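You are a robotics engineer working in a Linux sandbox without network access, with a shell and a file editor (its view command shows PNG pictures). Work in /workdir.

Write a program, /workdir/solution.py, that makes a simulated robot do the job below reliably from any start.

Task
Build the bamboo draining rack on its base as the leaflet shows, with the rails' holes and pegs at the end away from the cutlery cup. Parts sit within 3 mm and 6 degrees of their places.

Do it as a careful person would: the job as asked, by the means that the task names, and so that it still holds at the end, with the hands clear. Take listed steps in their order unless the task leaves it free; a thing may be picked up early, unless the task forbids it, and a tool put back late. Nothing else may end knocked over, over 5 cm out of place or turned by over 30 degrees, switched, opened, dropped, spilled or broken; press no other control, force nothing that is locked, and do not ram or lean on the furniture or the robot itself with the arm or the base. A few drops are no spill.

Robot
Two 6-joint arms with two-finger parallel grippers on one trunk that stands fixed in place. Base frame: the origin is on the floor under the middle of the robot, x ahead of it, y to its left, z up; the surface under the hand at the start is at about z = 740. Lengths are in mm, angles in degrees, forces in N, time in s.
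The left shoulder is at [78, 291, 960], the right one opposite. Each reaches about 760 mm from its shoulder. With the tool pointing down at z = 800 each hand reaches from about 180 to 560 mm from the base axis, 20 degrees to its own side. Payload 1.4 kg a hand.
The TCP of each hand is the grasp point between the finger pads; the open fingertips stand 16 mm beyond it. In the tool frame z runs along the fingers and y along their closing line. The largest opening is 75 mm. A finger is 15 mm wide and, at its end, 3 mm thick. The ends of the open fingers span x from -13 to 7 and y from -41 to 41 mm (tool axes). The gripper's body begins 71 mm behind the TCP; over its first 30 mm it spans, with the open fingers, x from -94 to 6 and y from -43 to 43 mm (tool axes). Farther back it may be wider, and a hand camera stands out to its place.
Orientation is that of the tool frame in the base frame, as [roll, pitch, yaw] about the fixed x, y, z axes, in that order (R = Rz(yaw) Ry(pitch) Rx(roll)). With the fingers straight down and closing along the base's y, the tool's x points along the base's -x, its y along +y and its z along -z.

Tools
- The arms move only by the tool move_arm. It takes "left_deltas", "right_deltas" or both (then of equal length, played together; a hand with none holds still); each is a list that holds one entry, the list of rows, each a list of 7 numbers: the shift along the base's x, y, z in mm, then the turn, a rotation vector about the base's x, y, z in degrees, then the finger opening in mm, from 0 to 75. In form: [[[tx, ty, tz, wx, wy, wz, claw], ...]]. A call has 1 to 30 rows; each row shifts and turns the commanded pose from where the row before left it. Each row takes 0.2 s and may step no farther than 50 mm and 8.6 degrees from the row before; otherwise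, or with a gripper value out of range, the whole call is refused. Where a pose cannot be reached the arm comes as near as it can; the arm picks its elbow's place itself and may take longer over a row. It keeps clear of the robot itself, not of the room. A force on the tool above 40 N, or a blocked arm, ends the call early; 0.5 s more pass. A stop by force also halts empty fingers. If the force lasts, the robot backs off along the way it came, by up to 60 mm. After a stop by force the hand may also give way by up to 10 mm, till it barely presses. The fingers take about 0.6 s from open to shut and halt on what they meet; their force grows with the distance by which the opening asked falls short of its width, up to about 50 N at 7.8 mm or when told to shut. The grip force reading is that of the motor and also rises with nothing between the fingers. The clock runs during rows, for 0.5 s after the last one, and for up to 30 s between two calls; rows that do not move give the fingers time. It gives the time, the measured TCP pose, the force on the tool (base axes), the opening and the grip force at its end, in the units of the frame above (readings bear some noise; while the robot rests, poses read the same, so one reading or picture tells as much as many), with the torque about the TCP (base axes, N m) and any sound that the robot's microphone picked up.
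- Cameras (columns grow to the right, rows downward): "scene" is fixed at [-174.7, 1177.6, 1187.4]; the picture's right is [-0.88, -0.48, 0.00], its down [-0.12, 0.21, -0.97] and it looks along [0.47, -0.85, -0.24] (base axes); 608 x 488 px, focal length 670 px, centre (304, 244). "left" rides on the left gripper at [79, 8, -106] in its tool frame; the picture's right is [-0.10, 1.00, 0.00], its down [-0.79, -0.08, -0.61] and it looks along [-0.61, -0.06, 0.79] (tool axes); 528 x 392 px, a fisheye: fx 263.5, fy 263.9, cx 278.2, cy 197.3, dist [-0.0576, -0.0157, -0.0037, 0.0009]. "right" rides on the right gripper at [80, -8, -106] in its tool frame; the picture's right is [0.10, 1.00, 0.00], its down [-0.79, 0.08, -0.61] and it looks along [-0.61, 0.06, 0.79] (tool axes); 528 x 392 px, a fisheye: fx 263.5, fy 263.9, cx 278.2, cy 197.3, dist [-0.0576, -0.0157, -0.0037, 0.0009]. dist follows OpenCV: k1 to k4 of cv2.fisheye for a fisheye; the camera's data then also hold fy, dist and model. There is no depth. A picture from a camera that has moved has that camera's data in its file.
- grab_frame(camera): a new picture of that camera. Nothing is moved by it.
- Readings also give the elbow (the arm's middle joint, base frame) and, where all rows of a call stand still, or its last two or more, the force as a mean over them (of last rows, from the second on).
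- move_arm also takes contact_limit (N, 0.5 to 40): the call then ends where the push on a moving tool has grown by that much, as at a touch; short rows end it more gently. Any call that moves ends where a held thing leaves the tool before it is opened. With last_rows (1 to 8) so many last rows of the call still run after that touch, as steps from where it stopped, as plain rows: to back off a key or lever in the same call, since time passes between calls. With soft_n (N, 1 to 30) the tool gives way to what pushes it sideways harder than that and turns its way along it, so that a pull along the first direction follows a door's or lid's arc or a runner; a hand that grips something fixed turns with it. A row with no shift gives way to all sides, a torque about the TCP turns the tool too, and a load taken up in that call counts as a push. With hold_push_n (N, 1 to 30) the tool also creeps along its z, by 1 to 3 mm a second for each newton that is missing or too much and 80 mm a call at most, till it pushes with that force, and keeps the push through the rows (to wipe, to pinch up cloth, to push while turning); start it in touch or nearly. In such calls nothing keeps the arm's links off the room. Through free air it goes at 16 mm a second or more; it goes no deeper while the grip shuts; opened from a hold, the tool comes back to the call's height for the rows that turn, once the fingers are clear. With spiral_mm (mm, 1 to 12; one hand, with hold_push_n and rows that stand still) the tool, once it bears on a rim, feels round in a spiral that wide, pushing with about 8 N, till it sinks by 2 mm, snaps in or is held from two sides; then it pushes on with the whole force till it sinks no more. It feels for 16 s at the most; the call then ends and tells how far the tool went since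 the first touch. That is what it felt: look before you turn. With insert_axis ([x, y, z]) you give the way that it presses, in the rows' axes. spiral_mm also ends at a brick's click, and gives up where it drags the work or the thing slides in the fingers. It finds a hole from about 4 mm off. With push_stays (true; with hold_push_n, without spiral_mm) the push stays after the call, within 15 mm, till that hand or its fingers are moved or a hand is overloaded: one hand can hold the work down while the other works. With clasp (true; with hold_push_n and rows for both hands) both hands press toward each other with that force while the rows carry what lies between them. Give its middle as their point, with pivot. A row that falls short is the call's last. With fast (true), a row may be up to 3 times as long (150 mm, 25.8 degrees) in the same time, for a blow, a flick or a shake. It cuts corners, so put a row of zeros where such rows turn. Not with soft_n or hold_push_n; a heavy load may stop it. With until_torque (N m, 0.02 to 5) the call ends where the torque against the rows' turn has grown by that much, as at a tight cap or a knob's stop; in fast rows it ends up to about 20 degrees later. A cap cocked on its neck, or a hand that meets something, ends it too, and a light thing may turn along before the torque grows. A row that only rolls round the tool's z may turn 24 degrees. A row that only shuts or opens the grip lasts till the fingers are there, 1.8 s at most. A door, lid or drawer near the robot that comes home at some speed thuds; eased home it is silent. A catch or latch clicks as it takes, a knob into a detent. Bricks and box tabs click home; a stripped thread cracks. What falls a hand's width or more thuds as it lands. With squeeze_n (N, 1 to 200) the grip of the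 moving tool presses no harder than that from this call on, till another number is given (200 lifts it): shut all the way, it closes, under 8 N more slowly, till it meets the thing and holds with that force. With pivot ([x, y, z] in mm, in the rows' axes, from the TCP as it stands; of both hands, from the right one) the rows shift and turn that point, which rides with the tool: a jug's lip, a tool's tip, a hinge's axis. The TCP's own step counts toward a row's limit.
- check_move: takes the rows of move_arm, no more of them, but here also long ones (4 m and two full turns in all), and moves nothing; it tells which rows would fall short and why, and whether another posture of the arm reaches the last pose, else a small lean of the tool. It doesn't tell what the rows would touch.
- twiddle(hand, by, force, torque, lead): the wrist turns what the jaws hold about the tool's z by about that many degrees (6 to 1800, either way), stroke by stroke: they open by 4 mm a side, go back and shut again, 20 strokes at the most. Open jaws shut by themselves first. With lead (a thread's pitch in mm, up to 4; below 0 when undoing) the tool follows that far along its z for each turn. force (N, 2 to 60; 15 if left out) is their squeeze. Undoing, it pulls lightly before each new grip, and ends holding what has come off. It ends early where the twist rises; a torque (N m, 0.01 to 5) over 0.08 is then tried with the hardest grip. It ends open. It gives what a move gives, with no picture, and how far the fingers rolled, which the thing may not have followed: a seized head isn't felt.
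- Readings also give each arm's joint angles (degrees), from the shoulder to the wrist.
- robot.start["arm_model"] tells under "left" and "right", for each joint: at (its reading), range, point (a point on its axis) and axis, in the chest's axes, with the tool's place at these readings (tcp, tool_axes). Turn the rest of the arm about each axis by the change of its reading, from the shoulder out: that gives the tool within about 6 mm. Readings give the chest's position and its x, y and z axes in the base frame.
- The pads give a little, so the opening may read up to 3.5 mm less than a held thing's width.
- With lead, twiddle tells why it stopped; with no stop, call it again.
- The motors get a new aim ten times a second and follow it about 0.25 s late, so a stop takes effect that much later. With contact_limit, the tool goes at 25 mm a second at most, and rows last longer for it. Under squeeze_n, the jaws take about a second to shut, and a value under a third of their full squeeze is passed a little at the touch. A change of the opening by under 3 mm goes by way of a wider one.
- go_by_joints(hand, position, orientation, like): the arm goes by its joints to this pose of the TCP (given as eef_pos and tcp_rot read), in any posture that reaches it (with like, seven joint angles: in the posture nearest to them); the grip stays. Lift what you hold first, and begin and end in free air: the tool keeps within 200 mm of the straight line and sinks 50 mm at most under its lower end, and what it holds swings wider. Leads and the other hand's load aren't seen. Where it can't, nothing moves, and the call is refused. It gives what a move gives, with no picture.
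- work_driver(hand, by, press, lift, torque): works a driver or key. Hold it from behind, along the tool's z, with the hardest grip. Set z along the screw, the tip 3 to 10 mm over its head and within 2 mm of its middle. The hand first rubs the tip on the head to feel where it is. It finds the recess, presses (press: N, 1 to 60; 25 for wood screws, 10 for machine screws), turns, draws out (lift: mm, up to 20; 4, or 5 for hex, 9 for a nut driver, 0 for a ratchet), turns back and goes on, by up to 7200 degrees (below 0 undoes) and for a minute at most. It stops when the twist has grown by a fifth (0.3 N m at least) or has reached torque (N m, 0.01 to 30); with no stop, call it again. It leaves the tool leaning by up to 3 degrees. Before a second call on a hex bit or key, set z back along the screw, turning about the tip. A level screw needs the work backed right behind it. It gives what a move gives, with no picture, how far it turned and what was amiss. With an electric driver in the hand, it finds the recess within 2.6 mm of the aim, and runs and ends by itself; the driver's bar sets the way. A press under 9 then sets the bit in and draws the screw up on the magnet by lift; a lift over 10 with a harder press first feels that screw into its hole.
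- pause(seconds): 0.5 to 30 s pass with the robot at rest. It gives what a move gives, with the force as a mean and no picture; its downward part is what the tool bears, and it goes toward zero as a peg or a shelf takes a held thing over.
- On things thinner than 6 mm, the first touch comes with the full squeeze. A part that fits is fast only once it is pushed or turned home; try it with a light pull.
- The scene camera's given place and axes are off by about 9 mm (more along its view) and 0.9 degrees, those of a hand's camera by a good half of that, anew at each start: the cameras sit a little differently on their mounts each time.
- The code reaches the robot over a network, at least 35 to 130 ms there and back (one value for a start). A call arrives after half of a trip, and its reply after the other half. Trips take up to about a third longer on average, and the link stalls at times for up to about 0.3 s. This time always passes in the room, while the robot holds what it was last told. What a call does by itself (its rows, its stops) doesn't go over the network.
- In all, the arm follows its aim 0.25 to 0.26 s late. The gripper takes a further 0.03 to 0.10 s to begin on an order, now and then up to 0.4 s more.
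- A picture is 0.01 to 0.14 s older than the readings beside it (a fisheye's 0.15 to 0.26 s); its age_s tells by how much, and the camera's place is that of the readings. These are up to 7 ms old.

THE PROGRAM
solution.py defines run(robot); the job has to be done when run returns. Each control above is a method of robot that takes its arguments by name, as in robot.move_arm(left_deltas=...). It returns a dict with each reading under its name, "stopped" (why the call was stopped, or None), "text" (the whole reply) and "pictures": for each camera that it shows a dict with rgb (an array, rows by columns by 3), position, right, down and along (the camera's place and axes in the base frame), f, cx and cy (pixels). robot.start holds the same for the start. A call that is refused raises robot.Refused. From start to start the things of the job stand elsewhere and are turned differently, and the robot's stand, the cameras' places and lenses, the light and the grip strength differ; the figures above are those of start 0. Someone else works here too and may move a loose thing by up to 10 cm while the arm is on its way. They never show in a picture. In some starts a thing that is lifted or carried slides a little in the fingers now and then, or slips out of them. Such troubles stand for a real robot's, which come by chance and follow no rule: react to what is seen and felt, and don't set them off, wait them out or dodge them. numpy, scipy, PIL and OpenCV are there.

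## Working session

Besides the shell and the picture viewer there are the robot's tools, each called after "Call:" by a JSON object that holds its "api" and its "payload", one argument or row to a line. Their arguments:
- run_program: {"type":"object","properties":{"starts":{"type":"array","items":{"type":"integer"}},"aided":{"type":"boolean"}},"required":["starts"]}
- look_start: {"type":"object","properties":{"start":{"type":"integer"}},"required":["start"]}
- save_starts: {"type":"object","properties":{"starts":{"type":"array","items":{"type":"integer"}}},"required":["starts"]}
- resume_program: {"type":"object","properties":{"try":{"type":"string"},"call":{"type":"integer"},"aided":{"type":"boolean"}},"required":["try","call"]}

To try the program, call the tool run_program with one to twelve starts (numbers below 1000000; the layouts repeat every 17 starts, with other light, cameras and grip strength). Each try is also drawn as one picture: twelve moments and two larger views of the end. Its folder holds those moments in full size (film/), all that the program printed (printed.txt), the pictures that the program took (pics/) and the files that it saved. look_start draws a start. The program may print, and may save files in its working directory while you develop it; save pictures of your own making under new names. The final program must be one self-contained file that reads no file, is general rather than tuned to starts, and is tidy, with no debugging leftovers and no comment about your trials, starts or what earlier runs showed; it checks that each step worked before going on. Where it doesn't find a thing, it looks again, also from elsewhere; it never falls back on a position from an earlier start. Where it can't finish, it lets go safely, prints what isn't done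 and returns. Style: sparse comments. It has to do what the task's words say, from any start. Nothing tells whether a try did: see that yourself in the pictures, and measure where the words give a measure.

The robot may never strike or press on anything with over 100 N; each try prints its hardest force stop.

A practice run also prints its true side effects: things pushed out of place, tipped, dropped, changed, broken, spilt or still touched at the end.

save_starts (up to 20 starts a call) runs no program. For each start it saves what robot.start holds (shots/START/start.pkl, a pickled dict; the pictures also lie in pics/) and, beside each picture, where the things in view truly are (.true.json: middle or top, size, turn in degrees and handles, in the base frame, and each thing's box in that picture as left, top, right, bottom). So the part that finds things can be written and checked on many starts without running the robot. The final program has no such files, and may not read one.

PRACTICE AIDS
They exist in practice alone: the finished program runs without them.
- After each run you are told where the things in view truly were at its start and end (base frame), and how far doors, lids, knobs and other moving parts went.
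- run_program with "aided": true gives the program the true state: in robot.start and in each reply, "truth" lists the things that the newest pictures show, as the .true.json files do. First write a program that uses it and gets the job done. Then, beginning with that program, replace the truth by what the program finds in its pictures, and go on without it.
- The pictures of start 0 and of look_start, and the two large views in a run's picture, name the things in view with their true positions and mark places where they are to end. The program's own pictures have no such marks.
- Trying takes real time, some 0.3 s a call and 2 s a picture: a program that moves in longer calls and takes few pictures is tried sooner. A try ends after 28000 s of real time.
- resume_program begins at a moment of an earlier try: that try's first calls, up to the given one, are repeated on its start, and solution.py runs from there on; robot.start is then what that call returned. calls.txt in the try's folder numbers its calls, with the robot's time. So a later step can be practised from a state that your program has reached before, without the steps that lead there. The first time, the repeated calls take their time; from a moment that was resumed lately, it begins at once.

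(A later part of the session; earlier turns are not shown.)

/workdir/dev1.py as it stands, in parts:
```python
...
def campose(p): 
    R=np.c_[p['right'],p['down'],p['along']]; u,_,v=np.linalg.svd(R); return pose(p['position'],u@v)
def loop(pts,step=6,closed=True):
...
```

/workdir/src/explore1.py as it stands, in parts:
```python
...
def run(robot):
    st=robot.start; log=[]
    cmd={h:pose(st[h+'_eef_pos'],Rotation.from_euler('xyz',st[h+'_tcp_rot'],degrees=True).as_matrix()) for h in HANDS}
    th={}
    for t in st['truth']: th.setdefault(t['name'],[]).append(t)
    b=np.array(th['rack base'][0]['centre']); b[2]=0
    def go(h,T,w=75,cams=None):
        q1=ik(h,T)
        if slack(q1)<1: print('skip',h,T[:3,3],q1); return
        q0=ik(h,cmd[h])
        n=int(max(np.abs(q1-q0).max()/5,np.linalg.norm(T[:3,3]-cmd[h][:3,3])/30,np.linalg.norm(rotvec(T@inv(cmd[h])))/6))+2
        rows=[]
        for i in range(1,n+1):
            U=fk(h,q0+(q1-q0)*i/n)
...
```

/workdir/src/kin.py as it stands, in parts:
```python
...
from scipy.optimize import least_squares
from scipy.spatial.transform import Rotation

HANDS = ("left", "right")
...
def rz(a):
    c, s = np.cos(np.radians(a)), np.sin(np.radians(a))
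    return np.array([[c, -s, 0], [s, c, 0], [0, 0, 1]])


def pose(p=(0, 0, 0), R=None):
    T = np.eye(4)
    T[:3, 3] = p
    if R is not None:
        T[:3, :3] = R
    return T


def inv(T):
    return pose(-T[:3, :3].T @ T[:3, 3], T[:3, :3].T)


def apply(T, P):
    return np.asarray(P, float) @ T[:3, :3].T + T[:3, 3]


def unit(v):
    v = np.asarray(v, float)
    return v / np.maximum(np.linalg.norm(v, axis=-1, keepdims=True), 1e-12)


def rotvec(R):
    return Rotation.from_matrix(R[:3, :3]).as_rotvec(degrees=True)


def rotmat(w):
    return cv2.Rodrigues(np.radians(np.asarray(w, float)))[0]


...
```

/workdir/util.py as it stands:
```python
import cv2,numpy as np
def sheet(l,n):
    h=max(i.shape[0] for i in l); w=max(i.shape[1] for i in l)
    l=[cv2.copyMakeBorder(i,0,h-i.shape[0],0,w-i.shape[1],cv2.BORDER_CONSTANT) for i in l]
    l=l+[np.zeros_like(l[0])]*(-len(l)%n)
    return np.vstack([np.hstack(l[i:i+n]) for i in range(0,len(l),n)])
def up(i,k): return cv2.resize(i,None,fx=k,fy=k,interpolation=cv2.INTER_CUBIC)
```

View /workdir/v/a.png

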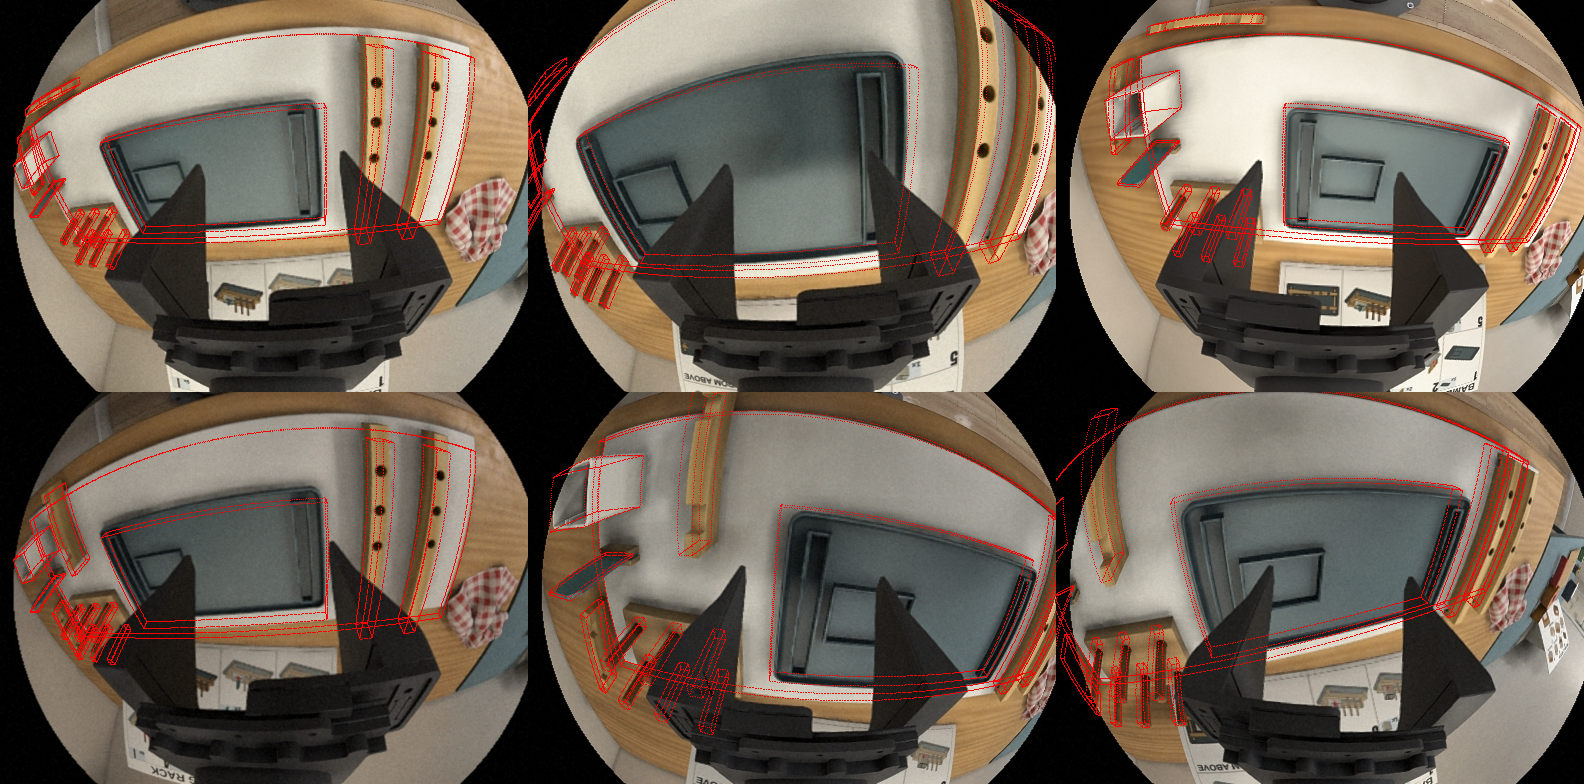

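```bash
cd /workdir; sed -i 's/^from scipy.spatial.transform import Rotation/from scipy.spatial import ConvexHull\nfrom scipy.spatial.transform import Rotation/' src/kin.py
cat > src/shape.py <<'E'


# ---------------------------------------------------------------- shapes

def box(x0, x1, y0, y1, z0, z1):
    return np.array([(x, y, z) for x in (x0, x1) for y in (y0, y1) for z in (z0, z1)], float)


def cylinder(x, y, r, z0, z1, n=20):
    a = np.arange(n) * 2 * np.pi / n
    r = r * 2 / (1 + np.cos(np.pi / n))
    return np.array([(x + r * np.cos(t), y + r * np.sin(t), z) for t in a for z in (z0, z1)])


def walls(x, y, a, b, t, z0, z1):
    """Four walls of thickness t round an opening of half-sizes a and b."""
    return [box(x - a - t, x + a + t, y + s * b, y + s * (b + t), z0, z1) for s in (-1, 1)] + \
           [box(x + s * a, x + s * (a + t), y - b, y + b, z0, z1) for s in (-1, 1)]


class Shape:
    """Convex solids, each with a paint, and sample points along their edges."""

    def __init__(self, solids, step=4.0, keep=None):
        planes, self.first, paints, rows = [], [], [], []
        for paint, corners in solids:
            hull = ConvexHull(corners)
            eq = hull.equations
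            own = eq[np.unique(eq.round(4), axis=0, return_index=True)[1]]
            self.first.append(len(planes))
            planes += list(own)
            paints.append(PAINTS.index(paint))
            for i, tri in enumerate(hull.simplices):
                for k, j in enumerate(hull.neighbors[i]):
                    if j > i and eq[i, :3] @ eq[j, :3] < 0.9999:
                        a, b = corners[np.delete(tri, k)]
                        length = np.linalg.norm(b - a)
                        n = max(1, int(round(length / step)), 3 * (length > 8))
                        rows += [[*(a + (b - a) * (m + 0.5) / n), *unit(b - a), *eq[i, :3], *eq[j, :3],
                                  length / n, len(paints) - 1] for m in range(n)]
        self.planes = np.array(planes, np.float32)
        self.paints = np.array(paints)
        self.owner = np.searchsorted(self.first, np.arange(len(planes)), "right") - 1
        corners = np.vstack([c for _, c in solids])
        self.lo, self.hi = corners.min(0), corners.max(0)
        rows = np.array(rows)
        self.points = rows[:, :3]
        P, n1, n2 = rows[:, :3], rows[:, 6:9], rows[:, 9:12]
        ok = np.minimum(self.distance(P + 0.3 * n1 - 0.1 * n2), self.distance(P + 0.3 * n2 - 0.1 * n1)) > 0
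        ok |= self.paints[rows[:, 13].astype(int)] == PAINTS.index("hole")
        if keep:
            ok &= keep(P)
        self.edges = rows[ok]

    def distance(self, P):
        d = np.asarray(P, np.float32) @ self.planes[:, :3].T + self.planes[:, 3]
        return np.maximum.reduceat(d, self.first, axis=1).min(1)

    def cast(self, o, d):
        """For rays from o: which of them hit, how far, and the paint and normal there."""
        with np.errstate(divide="ignore", invalid="ignore"):
            a, b = (self.lo - o) / d, (self.hi - o) / d
            far = np.maximum(a, b).min(1)
            idx = np.flatnonzero((np.minimum(a, b).max(1) <= far) & (far > 0))
            den = d[idx].astype(np.float32) @ self.planes[:, :3].T
            t = -(self.planes[:, :3] @ o + self.planes[:, 3]).astype(np.float32) / den
        entry = np.where(den < 0, t, -np.inf)
        if not len(idx):
            return idx, np.zeros(0), np.zeros(0, int), np.zeros((0, 3))
        t_in = np.maximum.reduceat(entry, self.first, axis=1)
        t_out = np.minimum.reduceat(np.where(den >= 0, t, np.inf), self.first, axis=1)
        t_in[~((t_in < t_out) & (t_in > 0))] = np.inf
        solid, depth = t_in.argmin(1), t_in.min(1)
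        hit = np.isfinite(depth)
        face = np.where(self.owner == solid[hit, None], entry[hit], -np.inf).argmax(1)
        return idx[hit], depth[hit], self.paints[solid[hit]], self.planes[face, :3]


class Body:
    def __init__(self, kind, shape, T):
        self.kind, self.shape, self.T = kind, shape, T


def cast(bodies, origin, rays):
    """Depth, body number, paint and upward share of the normal where each ray ends."""
    n = len(rays)
    depth, who, paint, up = np.full(n, np.inf), np.full(n, -1), np.zeros(n, int), np.zeros(n)
    for k, body in enumerate(bodies):
        R = body.T[:3, :3]
        idx, t, p, normal = body.shape.cast((origin - body.T[:3, 3]) @ R, rays @ R)
        m = t < depth[idx]
        idx = idx[m]
        depth[idx], who[idx], paint[idx], up[idx] = t[m], k, p[m], normal[m] @ R[2]
    return depth, who, paint, up
E
cat > src/view.py <<'E'


# ---------------------------------------------------------------- pictures

def tones(rgb):
    """Log brightness, redness and yellowness."""
    v = np.log(np.maximum(rgb, 0) + np.float32(0.03))
    r, g, b = v[..., 0], v[..., 1], v[..., 2]
    return np.stack([0.3 * r + 0.55 * g + 0.15 * b, r - g, g - b], -1)


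def sample(image, u):
    flat = np.asarray(u, np.float32).reshape(-1, 2)
    padded = np.zeros((-(-len(flat) // 1024) * 1024 or 1024, 2), np.float32)
    padded[:len(flat)] = flat
    out = cv2.remap(image, padded.reshape(-1, 1024, 2), None, cv2.INTER_LINEAR)
    return out.reshape(-1, *image.shape[2:])[:len(flat)].reshape(*np.shape(u)[:-1], *image.shape[2:])


class Lens:
    def __init__(self, pic):
        self.f = np.array([pic["f"], pic["fy"]])
        self.c = np.array([pic["cx"], pic["cy"]]) + PIXEL_SHIFT
        self.k = np.array(pic["dist"], float)
        h, w = pic["rgb"].shape[:2]
        self.grid = self.rays(np.stack(np.meshgrid(np.arange(w), np.arange(h)), -1))
        self.inside = self.grid[..., 2] > np.cos(np.radians(FIELD))

    def gain(self, t):
        k, t2 = self.k, t * t
        return 1 + t2 * (k[0] + t2 * (k[1] + t2 * (k[2] + t2 * k[3])))

    def project(self, X):
        r = np.hypot(X[..., 0], X[..., 1]) + 1e-9
        t = np.minimum(np.arctan2(r, X[..., 2]), 1.45)
        return X[..., :2] * (t * self.gain(t) / r)[..., None] * self.f + self.c

    def rays(self, u):
        m = (np.asarray(u, float) - self.c) / self.f
        d = np.linalg.norm(m, axis=-1) + 1e-9
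        t = d
        for _ in range(20):
            t = np.minimum(d / self.gain(t), 1.45)
        return np.concatenate([m * (np.sin(t) / d)[..., None], np.cos(t)[..., None]], -1)


class View:
    """One picture, and the pose T of its camera."""

    def __init__(self, rgb, lens, T, white):
        self.lens, self.T = lens, T
        self.rgb = cv2.GaussianBlur((rgb / white).astype(np.float32), (0, 0), 0.6)
        self.free = lens.inside.astype(np.float32)

    def pixels(self, P):
        return self.lens.project(apply(inv(self.T), P))

    def sees(self, u):
        return sample(self.free, u) > 0.99

    def outline(self, wanted, bodies):
        """The edge samples of the wanted bodies that should show, with the tones on both sides."""
        eye, parts = self.T[:3, 3], []
        for body in wanted:
            e, R = body.shape.edges, body.T[:3, :3]
            to_eye = (eye - body.T[:3, 3]) @ R - e[:, :3]
            f1, f2 = (to_eye * e[:, 6:9]).sum(1) > 0, (to_eye * e[:, 9:12]).sum(1) > 0
            crease = f1 & f2 & ((e[:, 6:9] * e[:, 9:12]).sum(1) < 0.6)
            m = ((f1 != f2) | crease) & self.sees(self.pixels(apply(body.T, e[:, :3])))
            parts.append(np.c_[e[m, :3], apply(body.T, e[m, :3]), e[m, 3:6] @ R.T, e[m, 12], crease[m],
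                               np.full(m.sum(), bodies.index(body)), np.flatnonzero(m)])
        e = np.vstack(parts)
        ray = e[:, 3:6] - eye
        dist = np.linalg.norm(ray, axis=1)
        ray /= dist[:, None]
        across = np.cross(e[:, 6:9], ray)
        length = np.linalg.norm(across, axis=1) * e[:, 9] / dist * self.lens.f[0]
        across = unit(across)
        off = across * 1.6 / self.lens.f[0]
        depth, who, paint, up = (a.reshape(2, -1) for a in cast(bodies, eye, np.vstack([ray - off, ray + off])))
        own = who == e[:, 11]
        ok = (depth > dist - np.where(own, 0.05 * dist, 0.02 * dist)).all(0)
        ok &= np.where(e[:, 10] > 0, (own & (depth < 1.05 * dist)).all(0), own.any(0))
        tone = TONE[paint] + SHADE[paint] * (1 - np.clip(up, 0, 1))[..., None]
        ok &= (paint[0] != paint[1]) | (np.abs(tone[0, :, 0] - tone[1, :, 0]) > 0.12)
        ok &= length > 0.25
        return dict(local=e[ok, :3], P=e[ok, 3:6], across=across[ok] * dist[ok, None], body=e[ok, 11].astype(int),
                    index=e[ok, 12].astype(int), crease=e[ok, 10] > 0, paint=paint[:, ok], tone=tone[:, ok],
                    weight=np.minimum(length[ok] / 5.0, 1.0))

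    def match(self, wanted, bodies, reach):
        """Add to each edge sample the likely edges of the picture, up to reach pixels to either side."""
        m = self.outline(wanted, bodies)
        u = self.pixels(m["P"])
        ray = unit(m["P"] - self.T[:3, 3])
        along = unit(self.pixels(m["P"] + 1e-3 * np.cross(ray, m["across"])) - u)
        n = np.c_[-along[:, 1], along[:, 0]]
        n *= np.sign(((self.pixels(m["P"] + 1e-3 * m["across"]) - u) * n).sum(1))[:, None]
        step = 0.5 if reach < 7 else 1.0
        pad, one = int(2 / step), int(1 / step)
        s = np.arange(-int(reach / step) - pad, int(reach / step) + pad + 1) * step
        line = u[:, None] + s[:, None] * n[:, None]
        rgb = sum(sample(self.rgb, line + k * along[:, None]) for k in (-1.2, 0, 1.2)) / 3
        clear = self.sees(line)
        tone = tones(rgb)
        a, b = tone[:, :-2 * pad], tone[:, 2 * pad:]
        lin = np.maximum(rgb, 0) ** GAMMA
        g = (lin[:, 2 * one:] - lin[:, :-2 * one])[:, pad - one - 1:len(s) - pad - one + 1]
        mean = unit(lin[:, 2 * one:] + lin[:, :-2 * one])[:, pad - one - 1:len(s) - pad - one + 1]
        power = (g * g).sum(-1)
        slope = np.sqrt(power + CHROMA * np.maximum(power - (g * mean).sum(-1) ** 2, 0))
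        left, mid, right = slope[:, :-2], slope[:, 1:-1], slope[:, 2:]
        spread = SPREAD[m["paint"]][:, :, None]
        da, db = a - m["tone"][0][:, None], b - m["tone"][1][:, None]
        misfit = ((da / spread[0]) ** 2 + (db / spread[1]) ** 2).sum(-1)
        unknown = (m["paint"] == 0).any(0)[:, None]
        misfit += np.where(unknown, 0, ((da - db)[..., 0] / 0.3) ** 2)
        contrast = np.linalg.norm((a - b) * (1, 2.5, 1.5), axis=-1)
        like = np.exp(-0.25 * misfit) * np.clip((contrast - 0.05) / 0.2, 0, 1)
        like *= (mid > left) & (mid >= right) & clear[:, :-2 * pad] & clear[:, 2 * pad:]
        like *= mid > 0.6 * ndimage.maximum_filter1d(mid, 2 * int(2.5 / step) + 1, axis=1)
        place = s[pad:-pad] + step * np.clip(0.5 * (right - left) / np.maximum(2 * mid - left - right, 1e-9), -1, 1)
        best = np.argsort(-like, axis=1)[:, :3]
        m.update(view=self, bodies=bodies, n=n, like=np.take_along_axis(like, best, 1),
                 at=np.take_along_axis(place, best, 1) + (u * n).sum(1)[:, None])
        return m


def pull(m, sigma):
    """Per edge sample: its place, the pixels it has to move, the pixels it moves per mm, and the trust."""
    view = m["view"]
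    P = np.empty_like(m["local"])
    for k in np.unique(m["body"]):
        P[m["body"] == k] = apply(m["bodies"][k].T, m["local"][m["body"] == k])
    u = (view.pixels(P + np.vstack([np.zeros(3), 0.05 * np.eye(3)])[:, None]) * m["n"]).sum(-1)
    gap = m["at"] - u[0][:, None]
    w = m["like"] * np.exp(-0.5 * (gap / sigma) ** 2)
    total = w.sum(1)
    return P, (w * gap).sum(1) / (total + 1e-12), (u[1:] - u[0]).T / 0.05, total / (total + 0.08)


def nudged(T, d):
    return pose(T[:3, 3] + d[:3], rotmat(d[3:]) @ T[:3, :3])


def offset(T, T0):
    return np.r_[T[:3, 3] - T0[:3, 3], rotvec(T[:3, :3] @ T0[:3, :3].T)]


def lever(P, centre, slope):
    return np.c_[slope, np.radians(np.cross(P - centre, slope))]
E
cat > src/paint.py <<'E'

PAINT = {
    "other": ((-0.7, 0.15, 0.2), (0, 0, 0), (1.5, 0.3, 0.4)),
    "table": ((-0.55, 0.33, 0.5), (-0.3, 0.03, 0.05), (0.4, 0.07, 0.15)),
    "board": ((-0.1, 0.0, 0.0), (-0.3, 0.03, 0.05), (0.35, 0.06, 0.09)),
    "base": ((-1.05, -0.2, -0.08), (-0.5, 0, 0), (0.5, 0.1, 0.1)),
    "bamboo": ((-0.3, 0.2, 0.5), (-0.45, 0.07, 0.15), (0.4, 0.07, 0.17)),
    "hole": ((-1.5, 0.35, 0.6), (0, 0, 0), (0.6, 0.15, 0.3)),
    "block": ((-0.5, 0.27, 0.42), (-0.5, 0.05, 0.1), (0.4, 0.08, 0.15)),
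    "peg": ((-0.8, 0.45, 0.42), (-0.5, 0.1, 0.1), (0.45, 0.12, 0.17)),
    "cup": ((-0.05, 0.0, 0.03), (-0.35, 0.04, 0.06), (0.45, 0.06, 0.1)),
    "divider": ((-0.8, -0.45, -0.03), (-0.3, 0, 0), (0.45, 0.2, 0.12)),
    "hand": ((-1.5, 0.03, 0.0), (0, 0, 0), (0.5, 0.1, 0.13)),
}
PAINTS = list(PAINT)
TONE, SHADE, SPREAD = (np.array([v[i] for v in PAINT.values()], np.float32) for i in range(3))
PIXEL_SHIFT = -0.5
FIELD = 61.0
GAMMA = 1.0
CHROMA = 4.0
E
cat > dev2.py <<'E'
for f in ('kin','paint','shape','view'): exec(open(f'src/{f}.py').read())
import pickle,time
from util import *
np.set_printoptions(precision=2,suppress=True,linewidth=170)
def campose(p): 
    R=np.c_[p['right'],p['down'],p['along']]; u,_,v=np.linalg.svd(R); return pose(p['position'],u@v)
SH={
'end':Shape([('bamboo',box(-70,70,-6,6,-22.5,12.5)),('bamboo',box(-30,30,-6,6,12.5,22.5)),('bamboo',box(52,70,-6,6,12.5,22.5)),('bamboo',box(-70,-52,-6,6,12.5,22.5))]),
'rail':Shape([('bamboo',box(-140,140,-10,10,-16,16))]),
'peg':Shape([('peg',cylinder(0,0,6,-42.5,42.5))],6),
'cup':Shape([('cup',b) for b in walls(0,0,33,24,2,-42.5,42.5)]),
'divider':Shape([('divider',box(-22.5,22.5,-1.5,1.5,-52.5,52.5))]),
'base':Shape([('base',box(-87.5,87.5,-150,150,752,761))],6),
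'board':Shape([('board',box(-170,130,-370,370,740,752))],8),
'block':Shape([('block',box(20,125,-330,-180,752,770))],8),
'table':Shape([('table',box(-220,600,-520,650,710,740))],15),
}
def truebodies(truth):
    B=[]
    for t in truth:
        k={'bamboo end piece':'end','drilled bamboo rail':'rail','brown peg':'peg','cutlery cup':'cup','cup divider':'divider'}.get(t['name'])
        if k: B.append(Body(k,SH[k],pose((*t['centre'][:2],np.mean(t['foot_top_z'])),rz(t['yaw']))))
        if t['name']=='rack base':
            for k in ('base','board','block','table'): B.append(Body(k,SH[k],pose((*t['centre'][:2],0))))
    return B
def alltruth(L):
    d={}
    for e in L:
        for t in e['truth']: d[(t['name'],tuple(t['centre']))]=t
    return list(d.values())
def white(rgb):
    c=rgb[::3,::3].reshape(-1,3).astype(float); mn=c.min(1)
    s=(mn>np.percentile(mn,90))&(mn<=np.percentile(mn,98))
    return np.median(c[s],0)
def locate(v,wanted,bodies,sched,sig=(8,4)):
    T0=v.T.copy(); W=np.diag(1/np.repeat(sig,3)**2.)
    for reach,sigs in sched:
        m=v.match(wanted,bodies,reach)
        for s in sigs:
            P,r,g,w=pull(m,s); J=-lever(P,v.T[:3,3],g); ww=w*m['weight']/max(s,1)**2
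            H=J.T@(J*ww[:,None])+W
            v.T=nudged(v.T,np.linalg.solve(H,J.T@(ww*r)-W@offset(v.T,T0)))
    P,r,g,w=pull(m,1); ww=w*m['weight']
    return m,ww.sum()/m['weight'].sum(),np.sqrt((ww*r*r).sum()/ww.sum()),H
def show(v,m,k=2,rgb=None):
    im=up(np.clip(v.rgb[...,::-1]*210,0,255).astype(np.uint8),k).copy()
    P,r,g,w=pull(m,1)
    for u,a in zip((v.pixels(P)+.5)*k-.5,w): cv2.circle(im,(int(round(u[0]*16)),int(round(u[1]*16))),14,(0,255,0) if a>.5 else (0,0,255),-1,cv2.LINE_AA,4)
    return im
E
cat > t1.py <<'E'
exec(open('dev2.py').read())
out={}
for run in ('003_start2','003_start15'):
  L=pickle.load(open(f'runs/{run}/log.pkl','rb')); lens=Lens(L[0]['pic'])
  B=truebodies(alltruth(L)); W=[b for b in B if b.kind not in('table','block')]
  free={}
  for h in HANDS:
    a=np.percentile([e['pic']['rgb'].max(2)/white(e['pic']['rgb']).max() for e in L if e['hand']==h and e['r'][h+'_gripper_width']>70],80,axis=0)
    free[h]=cv2.erode(((a>.45)&lens.inside).astype(np.uint8),np.ones((3,3))).astype(np.float32)
  ims=[]
  for i,e in enumerate(L):
    h=e['hand']
    v=View(e['pic']['rgb'],lens,campose(e['pic']),white(e['pic']['rgb'])); v.free=free[h]; t=time.time()
    m,sc,rms,H=locate(v,W,B,[(30,(15,12,10,8)),(16,(6,5,4)),(8,(3,2,2)),(4,(1.5,1,1,1))])
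    print(i,h,round(sc,2),round(rms,2),offset(inv(campose(e['pic']))@v.T,np.eye(4)),round(time.time()-t,2))
    out[run,i]=(v.T,sc)
    if i in (5,34): ims.append(show(v,m,1.7))
  out[run]=free; out[run,'ims']=ims
cv2.imwrite('v/a.png',sheet(out['003_start2','ims']+out['003_start15','ims'],2))
pickle.dump(out,open('loc1.pkl','wb'))
E
python3 t1.py | awk 'NR<52'
```

```text
0 right 0.46 0.66 [4.06 5.08 3.64 0.91 2.33 0.96] 0.09
1 left 0.49 0.55 [ 6.08  6.98  5.72  0.76 -1.49  1.15] 0.08
2 left 0.44 0.56 [ 6.6   7.31  6.01  0.83 -1.57  1.13] 0.08
3 left 0.37 0.59 [ 6.97  7.83  6.15  0.91 -1.59  1.02] 0.08
4 left 0.38 0.59 [ 7.59 10.88  7.18  1.45 -1.81  0.98] 0.08
5 left 0.61 0.5 [12.    5.02  6.95  0.56 -1.04  1.11] 0.09
6 left 0.68 0.55 [13.18  5.78  6.23  1.   -1.39  0.84] 0.08
7 left 0.64 0.51 [ 9.08  8.98  7.13  0.89 -1.14  1.14] 0.06
8 left 0.64 0.46 [ 9.79  7.86  8.9   1.08 -1.28  1.54] 0.05
9 left 0.54 0.5 [17.32  0.15  7.75  0.51 -3.46 -0.68] 0.04
10 left 0.64 0.62 [20.72 -0.3   7.85  0.55 -3.97 -0.54] 0.02
11 left 0.66 0.49 [ 8.59  7.3   8.59  1.59 -0.78  1.64] 0.06
12 left 0.57 0.79 [16.05 -2.81  4.71  0.79 -1.89  0.63] 0.06
13 left 0.66 0.63 [17.34 -5.3   0.43  0.5  -1.83  0.74] 0.06
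14 left 0.55 0.67 [14.04  2.65  5.21 -0.01 -1.88  2.04] 0.05
15 left 0.56 0.63 [11.71  5.09  5.62  0.85 -0.99  0.72] 0.09
16 left 0.55 0.59 [ 9.6   4.77  8.42  0.57 -0.98  1.51] 0.06
17 left 0.56 0.46 [10.68  7.23  7.76  0.44 -1.34  1.03] 0.07
18 left 0.59 0.51 [12.04  5.58  7.08  0.86 -1.06  1.03] 0.08
19 left 0.58 0.58 [ 7.65  7.53  5.97  0.46 -1.2   1.02] 0.05
20 left 0.46 0.57 [ 9.02  5.7   5.99  0.61 -1.11  0.88] 0.05
21 left 0.61 0.47 [11.42  4.17  7.01 -0.57 -1.84  0.34] 0.07
22 left 0.61 0.45 [10.89  4.63  6.88 -0.77 -1.7   0.3 ] 0.06
23 left 0.63 0.53 [10.55  5.86  6.25  0.3  -1.9   0.42] 0.07
24 left 0.65 0.54 [ 8.45  7.39 -3.41  0.74 -0.74  2.59] 0.02
25 left 0.77 0.68 [19.28  1.25 -2.67  0.91 -1.12  1.57] 0.03
26 left 0.49 0.57 [ 6.23  9.6   6.    0.27 -2.09  0.72] 0.07
27 right 0.49 0.61 [0.08 3.49 1.33 1.43 1.42 0.39] 0.1
28 right 0.43 0.61 [-0.    3.51  1.62  1.48  1.45  0.39] 0.1
29 right 0.39 0.62 [-0.15  3.49  1.78  1.49  1.49  0.39] 0.1
30 right 0.37 0.62 [-0.42  3.41  1.88  1.5   1.49  0.43] 0.1
31 right 0.55 0.55 [-2.55  5.35  2.51  2.01  0.04 -0.45] 0.09
32 right 0.62 0.53 [-5.17  2.61  0.92  2.08  0.57  0.14] 0.06
33 right 0.55 0.66 [-0.95  8.36  0.5   2.12  0.22 -0.17] 0.07
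34 right 0.59 0.75 [-2.12  3.65  1.92  2.03  0.34 -0.61] 0.05
35 right 0.41 0.89 [-4.85 -4.74 -0.29  1.35  2.49  1.36] 0.03
36 right 0.56 1.0 [-9.83 -6.61  0.19  0.62  3.12  1.51] 0.03
37 right 0.52 0.77 [-1.11  0.22  0.81  1.79  0.12 -1.26] 0.06
38 right 0.52 0.69 [-7.02 -7.1  -1.03  1.79  1.22  0.37] 0.05
39 right 0.55 0.74 [-9.49 -8.26 -7.83  1.85  0.86  0.2 ] 0.05
40 right 0.54 0.79 [-4.09  0.12  1.31  0.7   0.31 -1.71] 0.06
41 right 0.53 0.65 [-1.28  3.74  0.6   1.9  -0.35 -0.16] 0.07
42 right 0.49 0.58 [-3.45  9.64  0.92  2.01  0.3   0.34] 0.09
43 right 0.55 0.57 [-4.28  5.09  2.46  2.23  0.07 -0.46] 0.09
44 right 0.56 0.64 [ 1.45  7.02 -0.23  1.35  1.28  0.38] 0.08
45 right 0.55 0.63 [-3.9  -3.35  1.11 -0.29  2.27  0.69] 0.06
46 right 0.52 0.64 [ 4.55  3.76 -1.52  1.88 -0.59 -1.13] 0.06
47 right 0.48 0.73 [-1.34 -2.07  1.34 -0.78  1.76  1.35] 0.08
48 right 0.34 0.75 [-1.56  4.57  4.13 -0.19  2.35  0.88] 0.07
49 right 0.38 0.78 [-1.92  2.27  4.98 -1.42  1.29  0.84] 0.07
50 right 0.33 0.77 [-2.79  2.29  3.28 -0.36  2.16  1.12] 0.07
```

View /workdir/v/a.png

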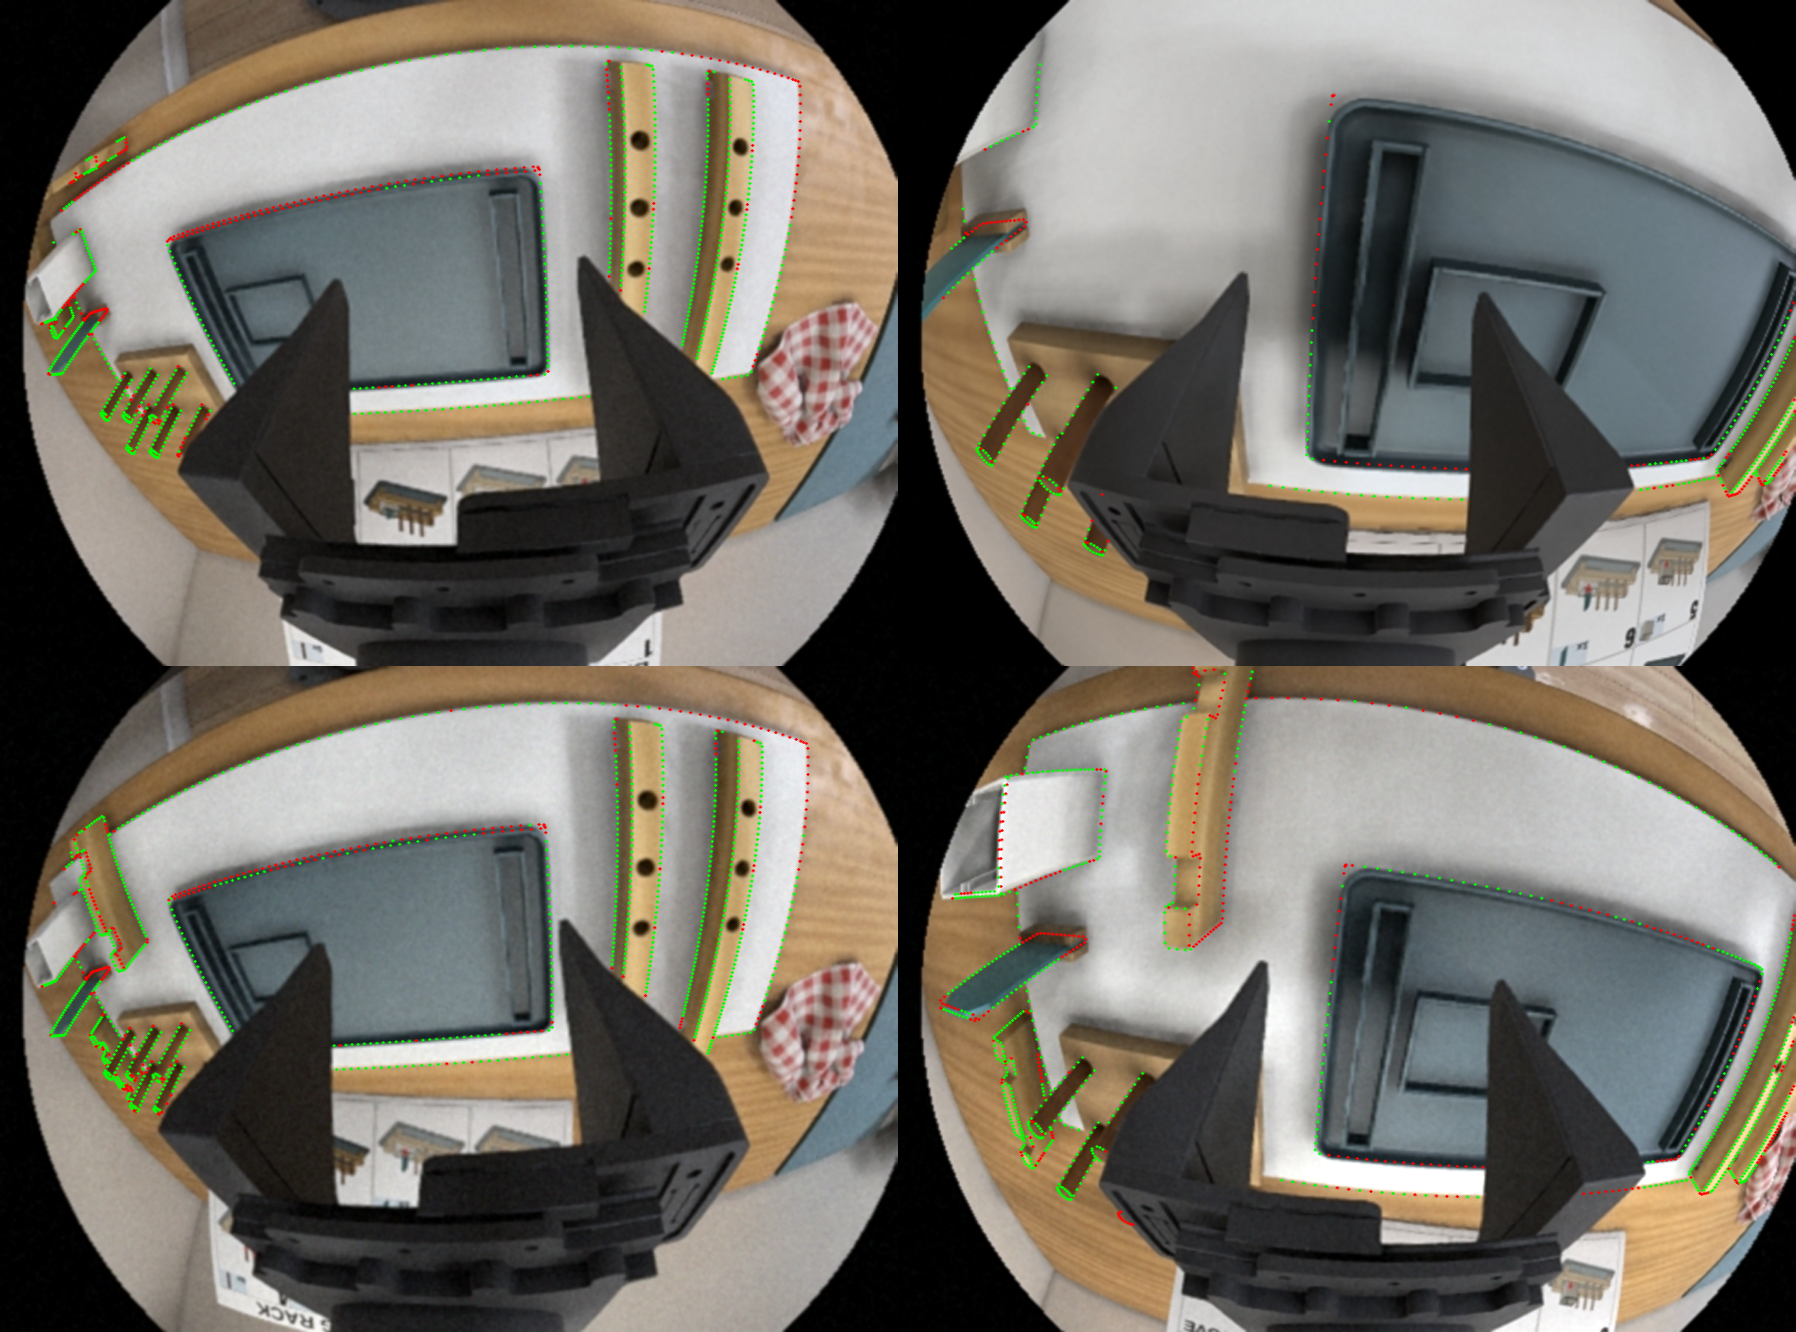

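```bash
cd /workdir; cat > ortho.py <<'E'
def ortho(views,o,ex,ey,w,h,k,grid=10,lab=None):
    a,b=np.meshgrid(np.arange(w[0]*k,w[1]*k)/k,np.arange(h[0]*k,h[1]*k)/k)
    P=np.array(o)+a[...,None]*ex+b[...,None]*ey
    S=[]
    for v in views:
        u=v.pixels(P); c=sample(v.rgb,u); c[~v.sees(u)]=np.nan; S.append(c)
    import warnings; warnings.simplefilter('ignore')
    im=np.nan_to_num(np.nanmedian(S,0)); im=np.clip(im[...,::-1]**.7*235,0,255).astype(np.uint8).copy()
    for x in range(int(np.ceil(w[0]/grid))*grid,w[1],grid):
        for y in range(int(np.ceil(h[0]/grid))*grid,h[1],grid):
            cv2.circle(im,(int((x-w[0])*k),int((y-h[0])*k)),1,(0,0,255),-1)
        if x%(2*grid)==0: cv2.putText(im,str(x),(int((x-w[0])*k)-10,10),0,.33,(255,0,0))
    for y in range(int(np.ceil(h[0]/grid))*grid,h[1],grid): cv2.putText(im,str(y),(0,int((y-h[0])*k)+3),0,.33,(255,0,0))
    return im
X,Y,Z=np.eye(3)
E
python3 -c "
exec(open('dev2.py').read()); exec(open('ortho.py').read())
o=pickle.load(open('loc1.pkl','rb')); run='003_start2'
L=pickle.load(open(f'runs/{run}/log.pkl','rb')); lens=Lens(L[0]['pic'])
def V(*idx):
    r=[]
    for i in idx:
        v=View(L[i]['pic']['rgb'],lens,o[run,i][0],white(L[i]['pic']['rgb'])); v.free=o[run][L[i]['hand']]; r.append(v)
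    return r
b=np.array([474,15,0])
A=ortho(V(36,37,10,11,32,14),b+(0,0,768),Y,X,(-165,165),(-100,100),3)
B=ortho(V(44,45,46,35,37),b+(0,0,770),Y,X,(-390,-160),(-60,140),3)
C=ortho(V(19,20,9,8),(454,225,784),X,Y,(-155,155),(-20,25),4)
D=ortho(V(21),(454,310,768),X,-Z,(-155,155),(-25,25),4)
E=ortho(V(49,50),(371,-395,762.5)+rz(-12)@(0,-6,0),rz(-12)@X,-Z,(-80,80),(-35,30),4)
F=ortho(V(44,45),(364,-310,837),Y,X,(-45,45),(-35,35),6)
G=ortho(V(44,45,27),(437.5,-310,804.5),Y,-Z,(-35,35),(-60,60),3.5)
H=ortho(V(0,1,5,17,26,27,31,42,43),b+(0,0,740),Y,X,(-650,750),(-300,500),.45,50)
cv2.imwrite('v/a.png',np.vstack([cv2.copyMakeBorder(r,0,0,0,1700-r.shape[1],0) for r in (np.hstack([A,B]),C,D,np.hstack([cv2.copyMakeBorder(i,0,420-i.shape[0],0,0,0) for i in (F,G,H)]),E)]))
"
```

```text
(no output)
```

View /workdir/v/a.png

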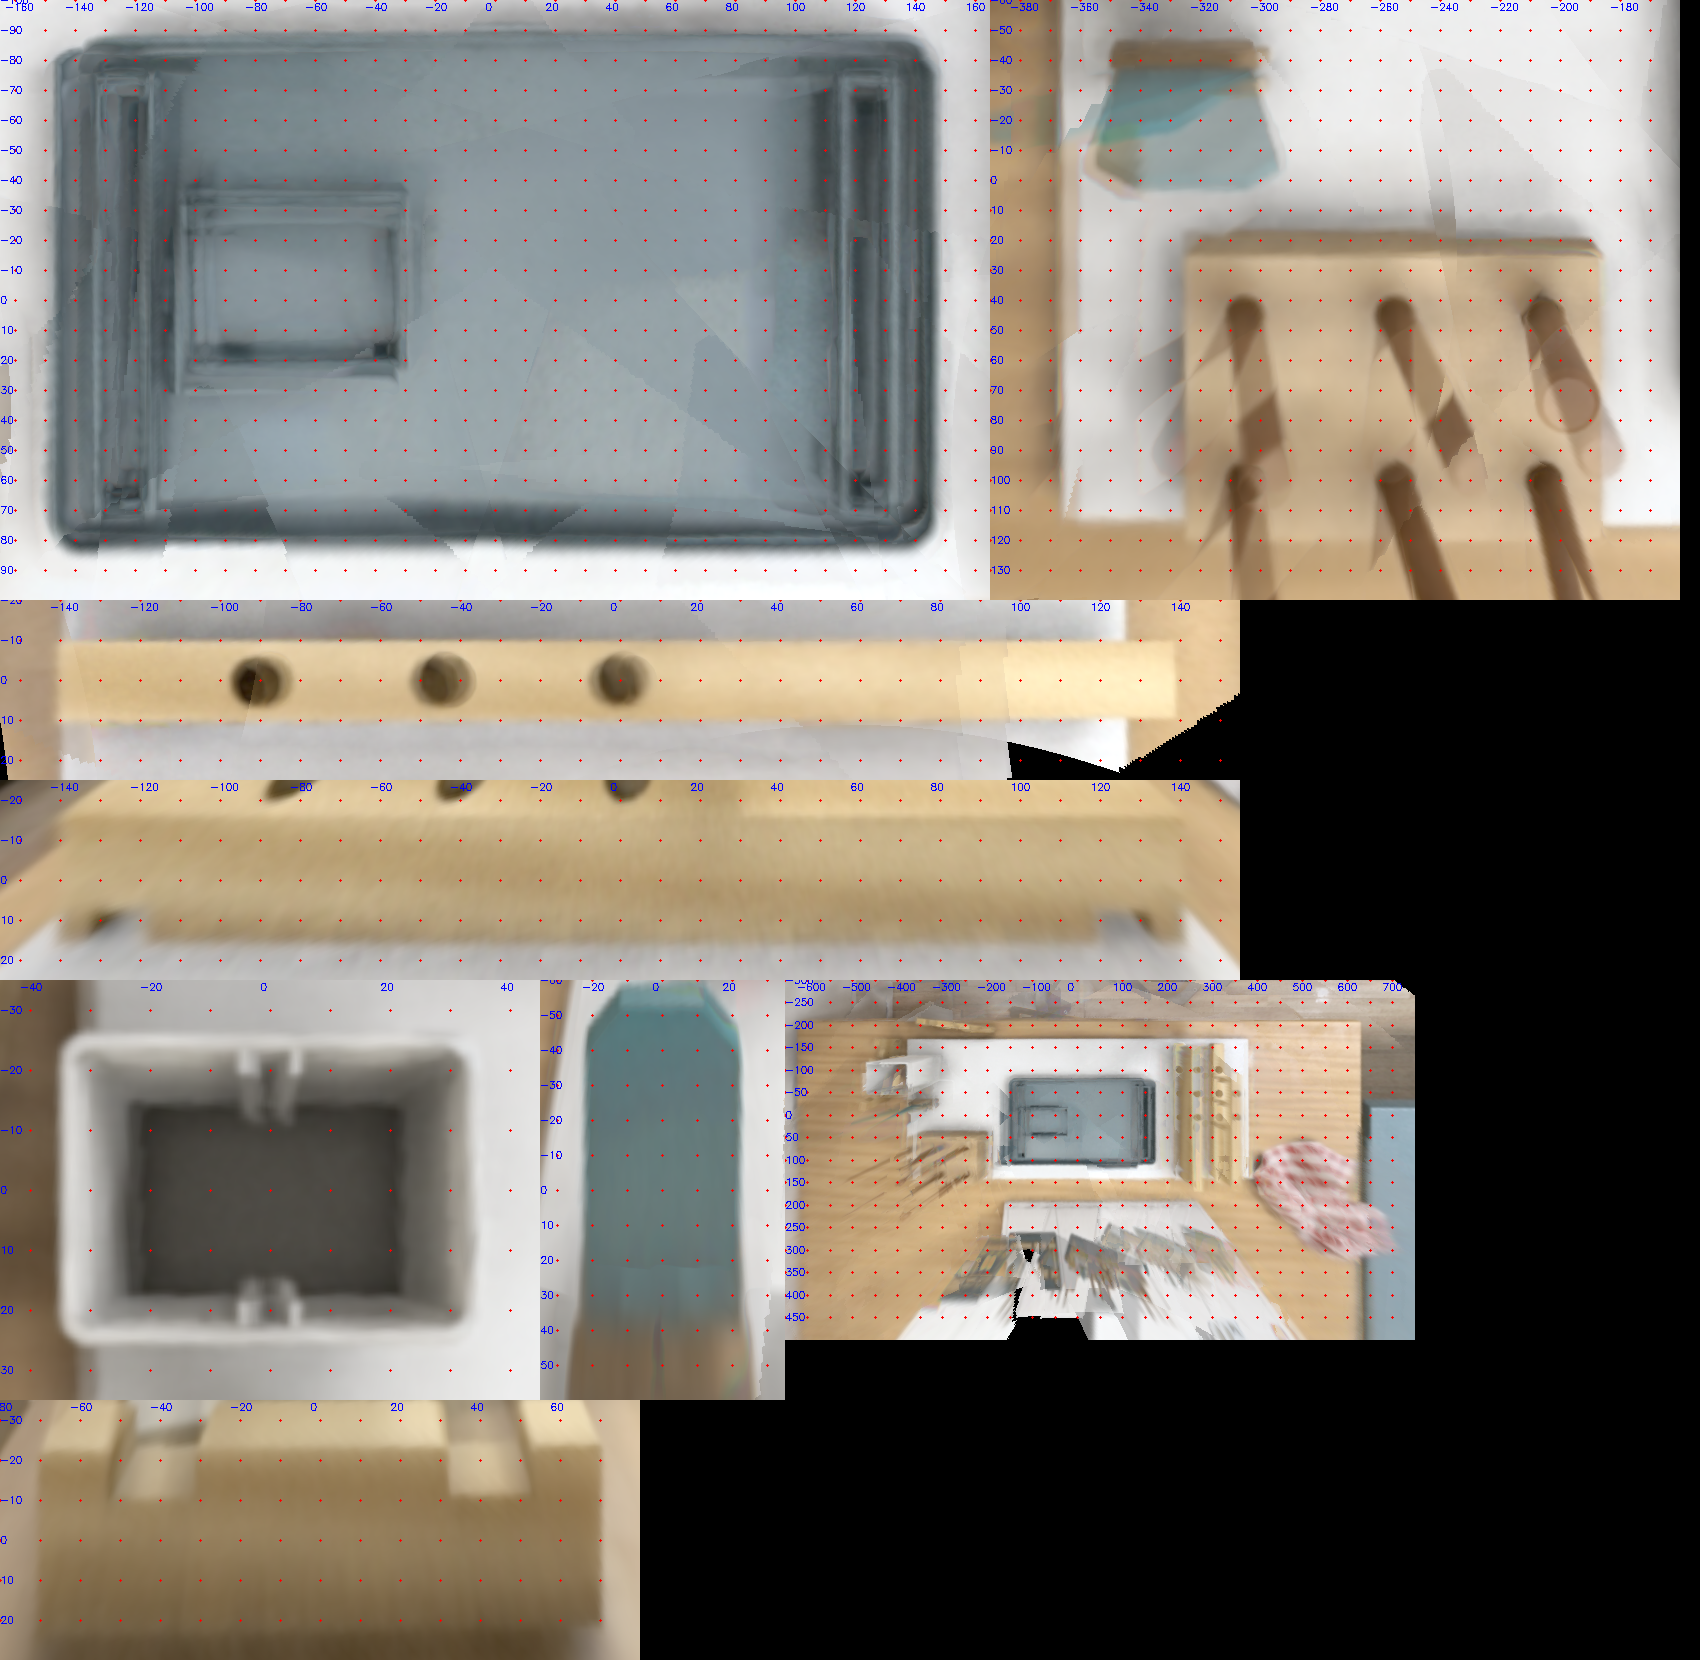

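```bash
cd /workdir; python3 -c "
from util import *
import pickle
L=pickle.load(open('runs/003_start2/log.pkl','rb'));M=pickle.load(open('runs/003_start15/log.pkl','rb'))
br=lambda i:(255*(i/255.)**.6).astype(np.uint8)
g=lambda i:br(L[i]['pic']['rgb'][...,::-1]); f=lambda i:br(M[i]['pic']['rgb'][...,::-1])
s=br(cv2.imread('shots/2/pics/000_scene.png'))
cv2.imwrite('v/a.png',sheet([up(i,4) for i in (g(9)[105:205,140:280],g(8)[40:140,190:330],g(36)[20:120,150:290],s[275:375,290:430],s[200:300,390:530],g(47)[40:140,230:370])],3))
"
```

```text
(no output)
```

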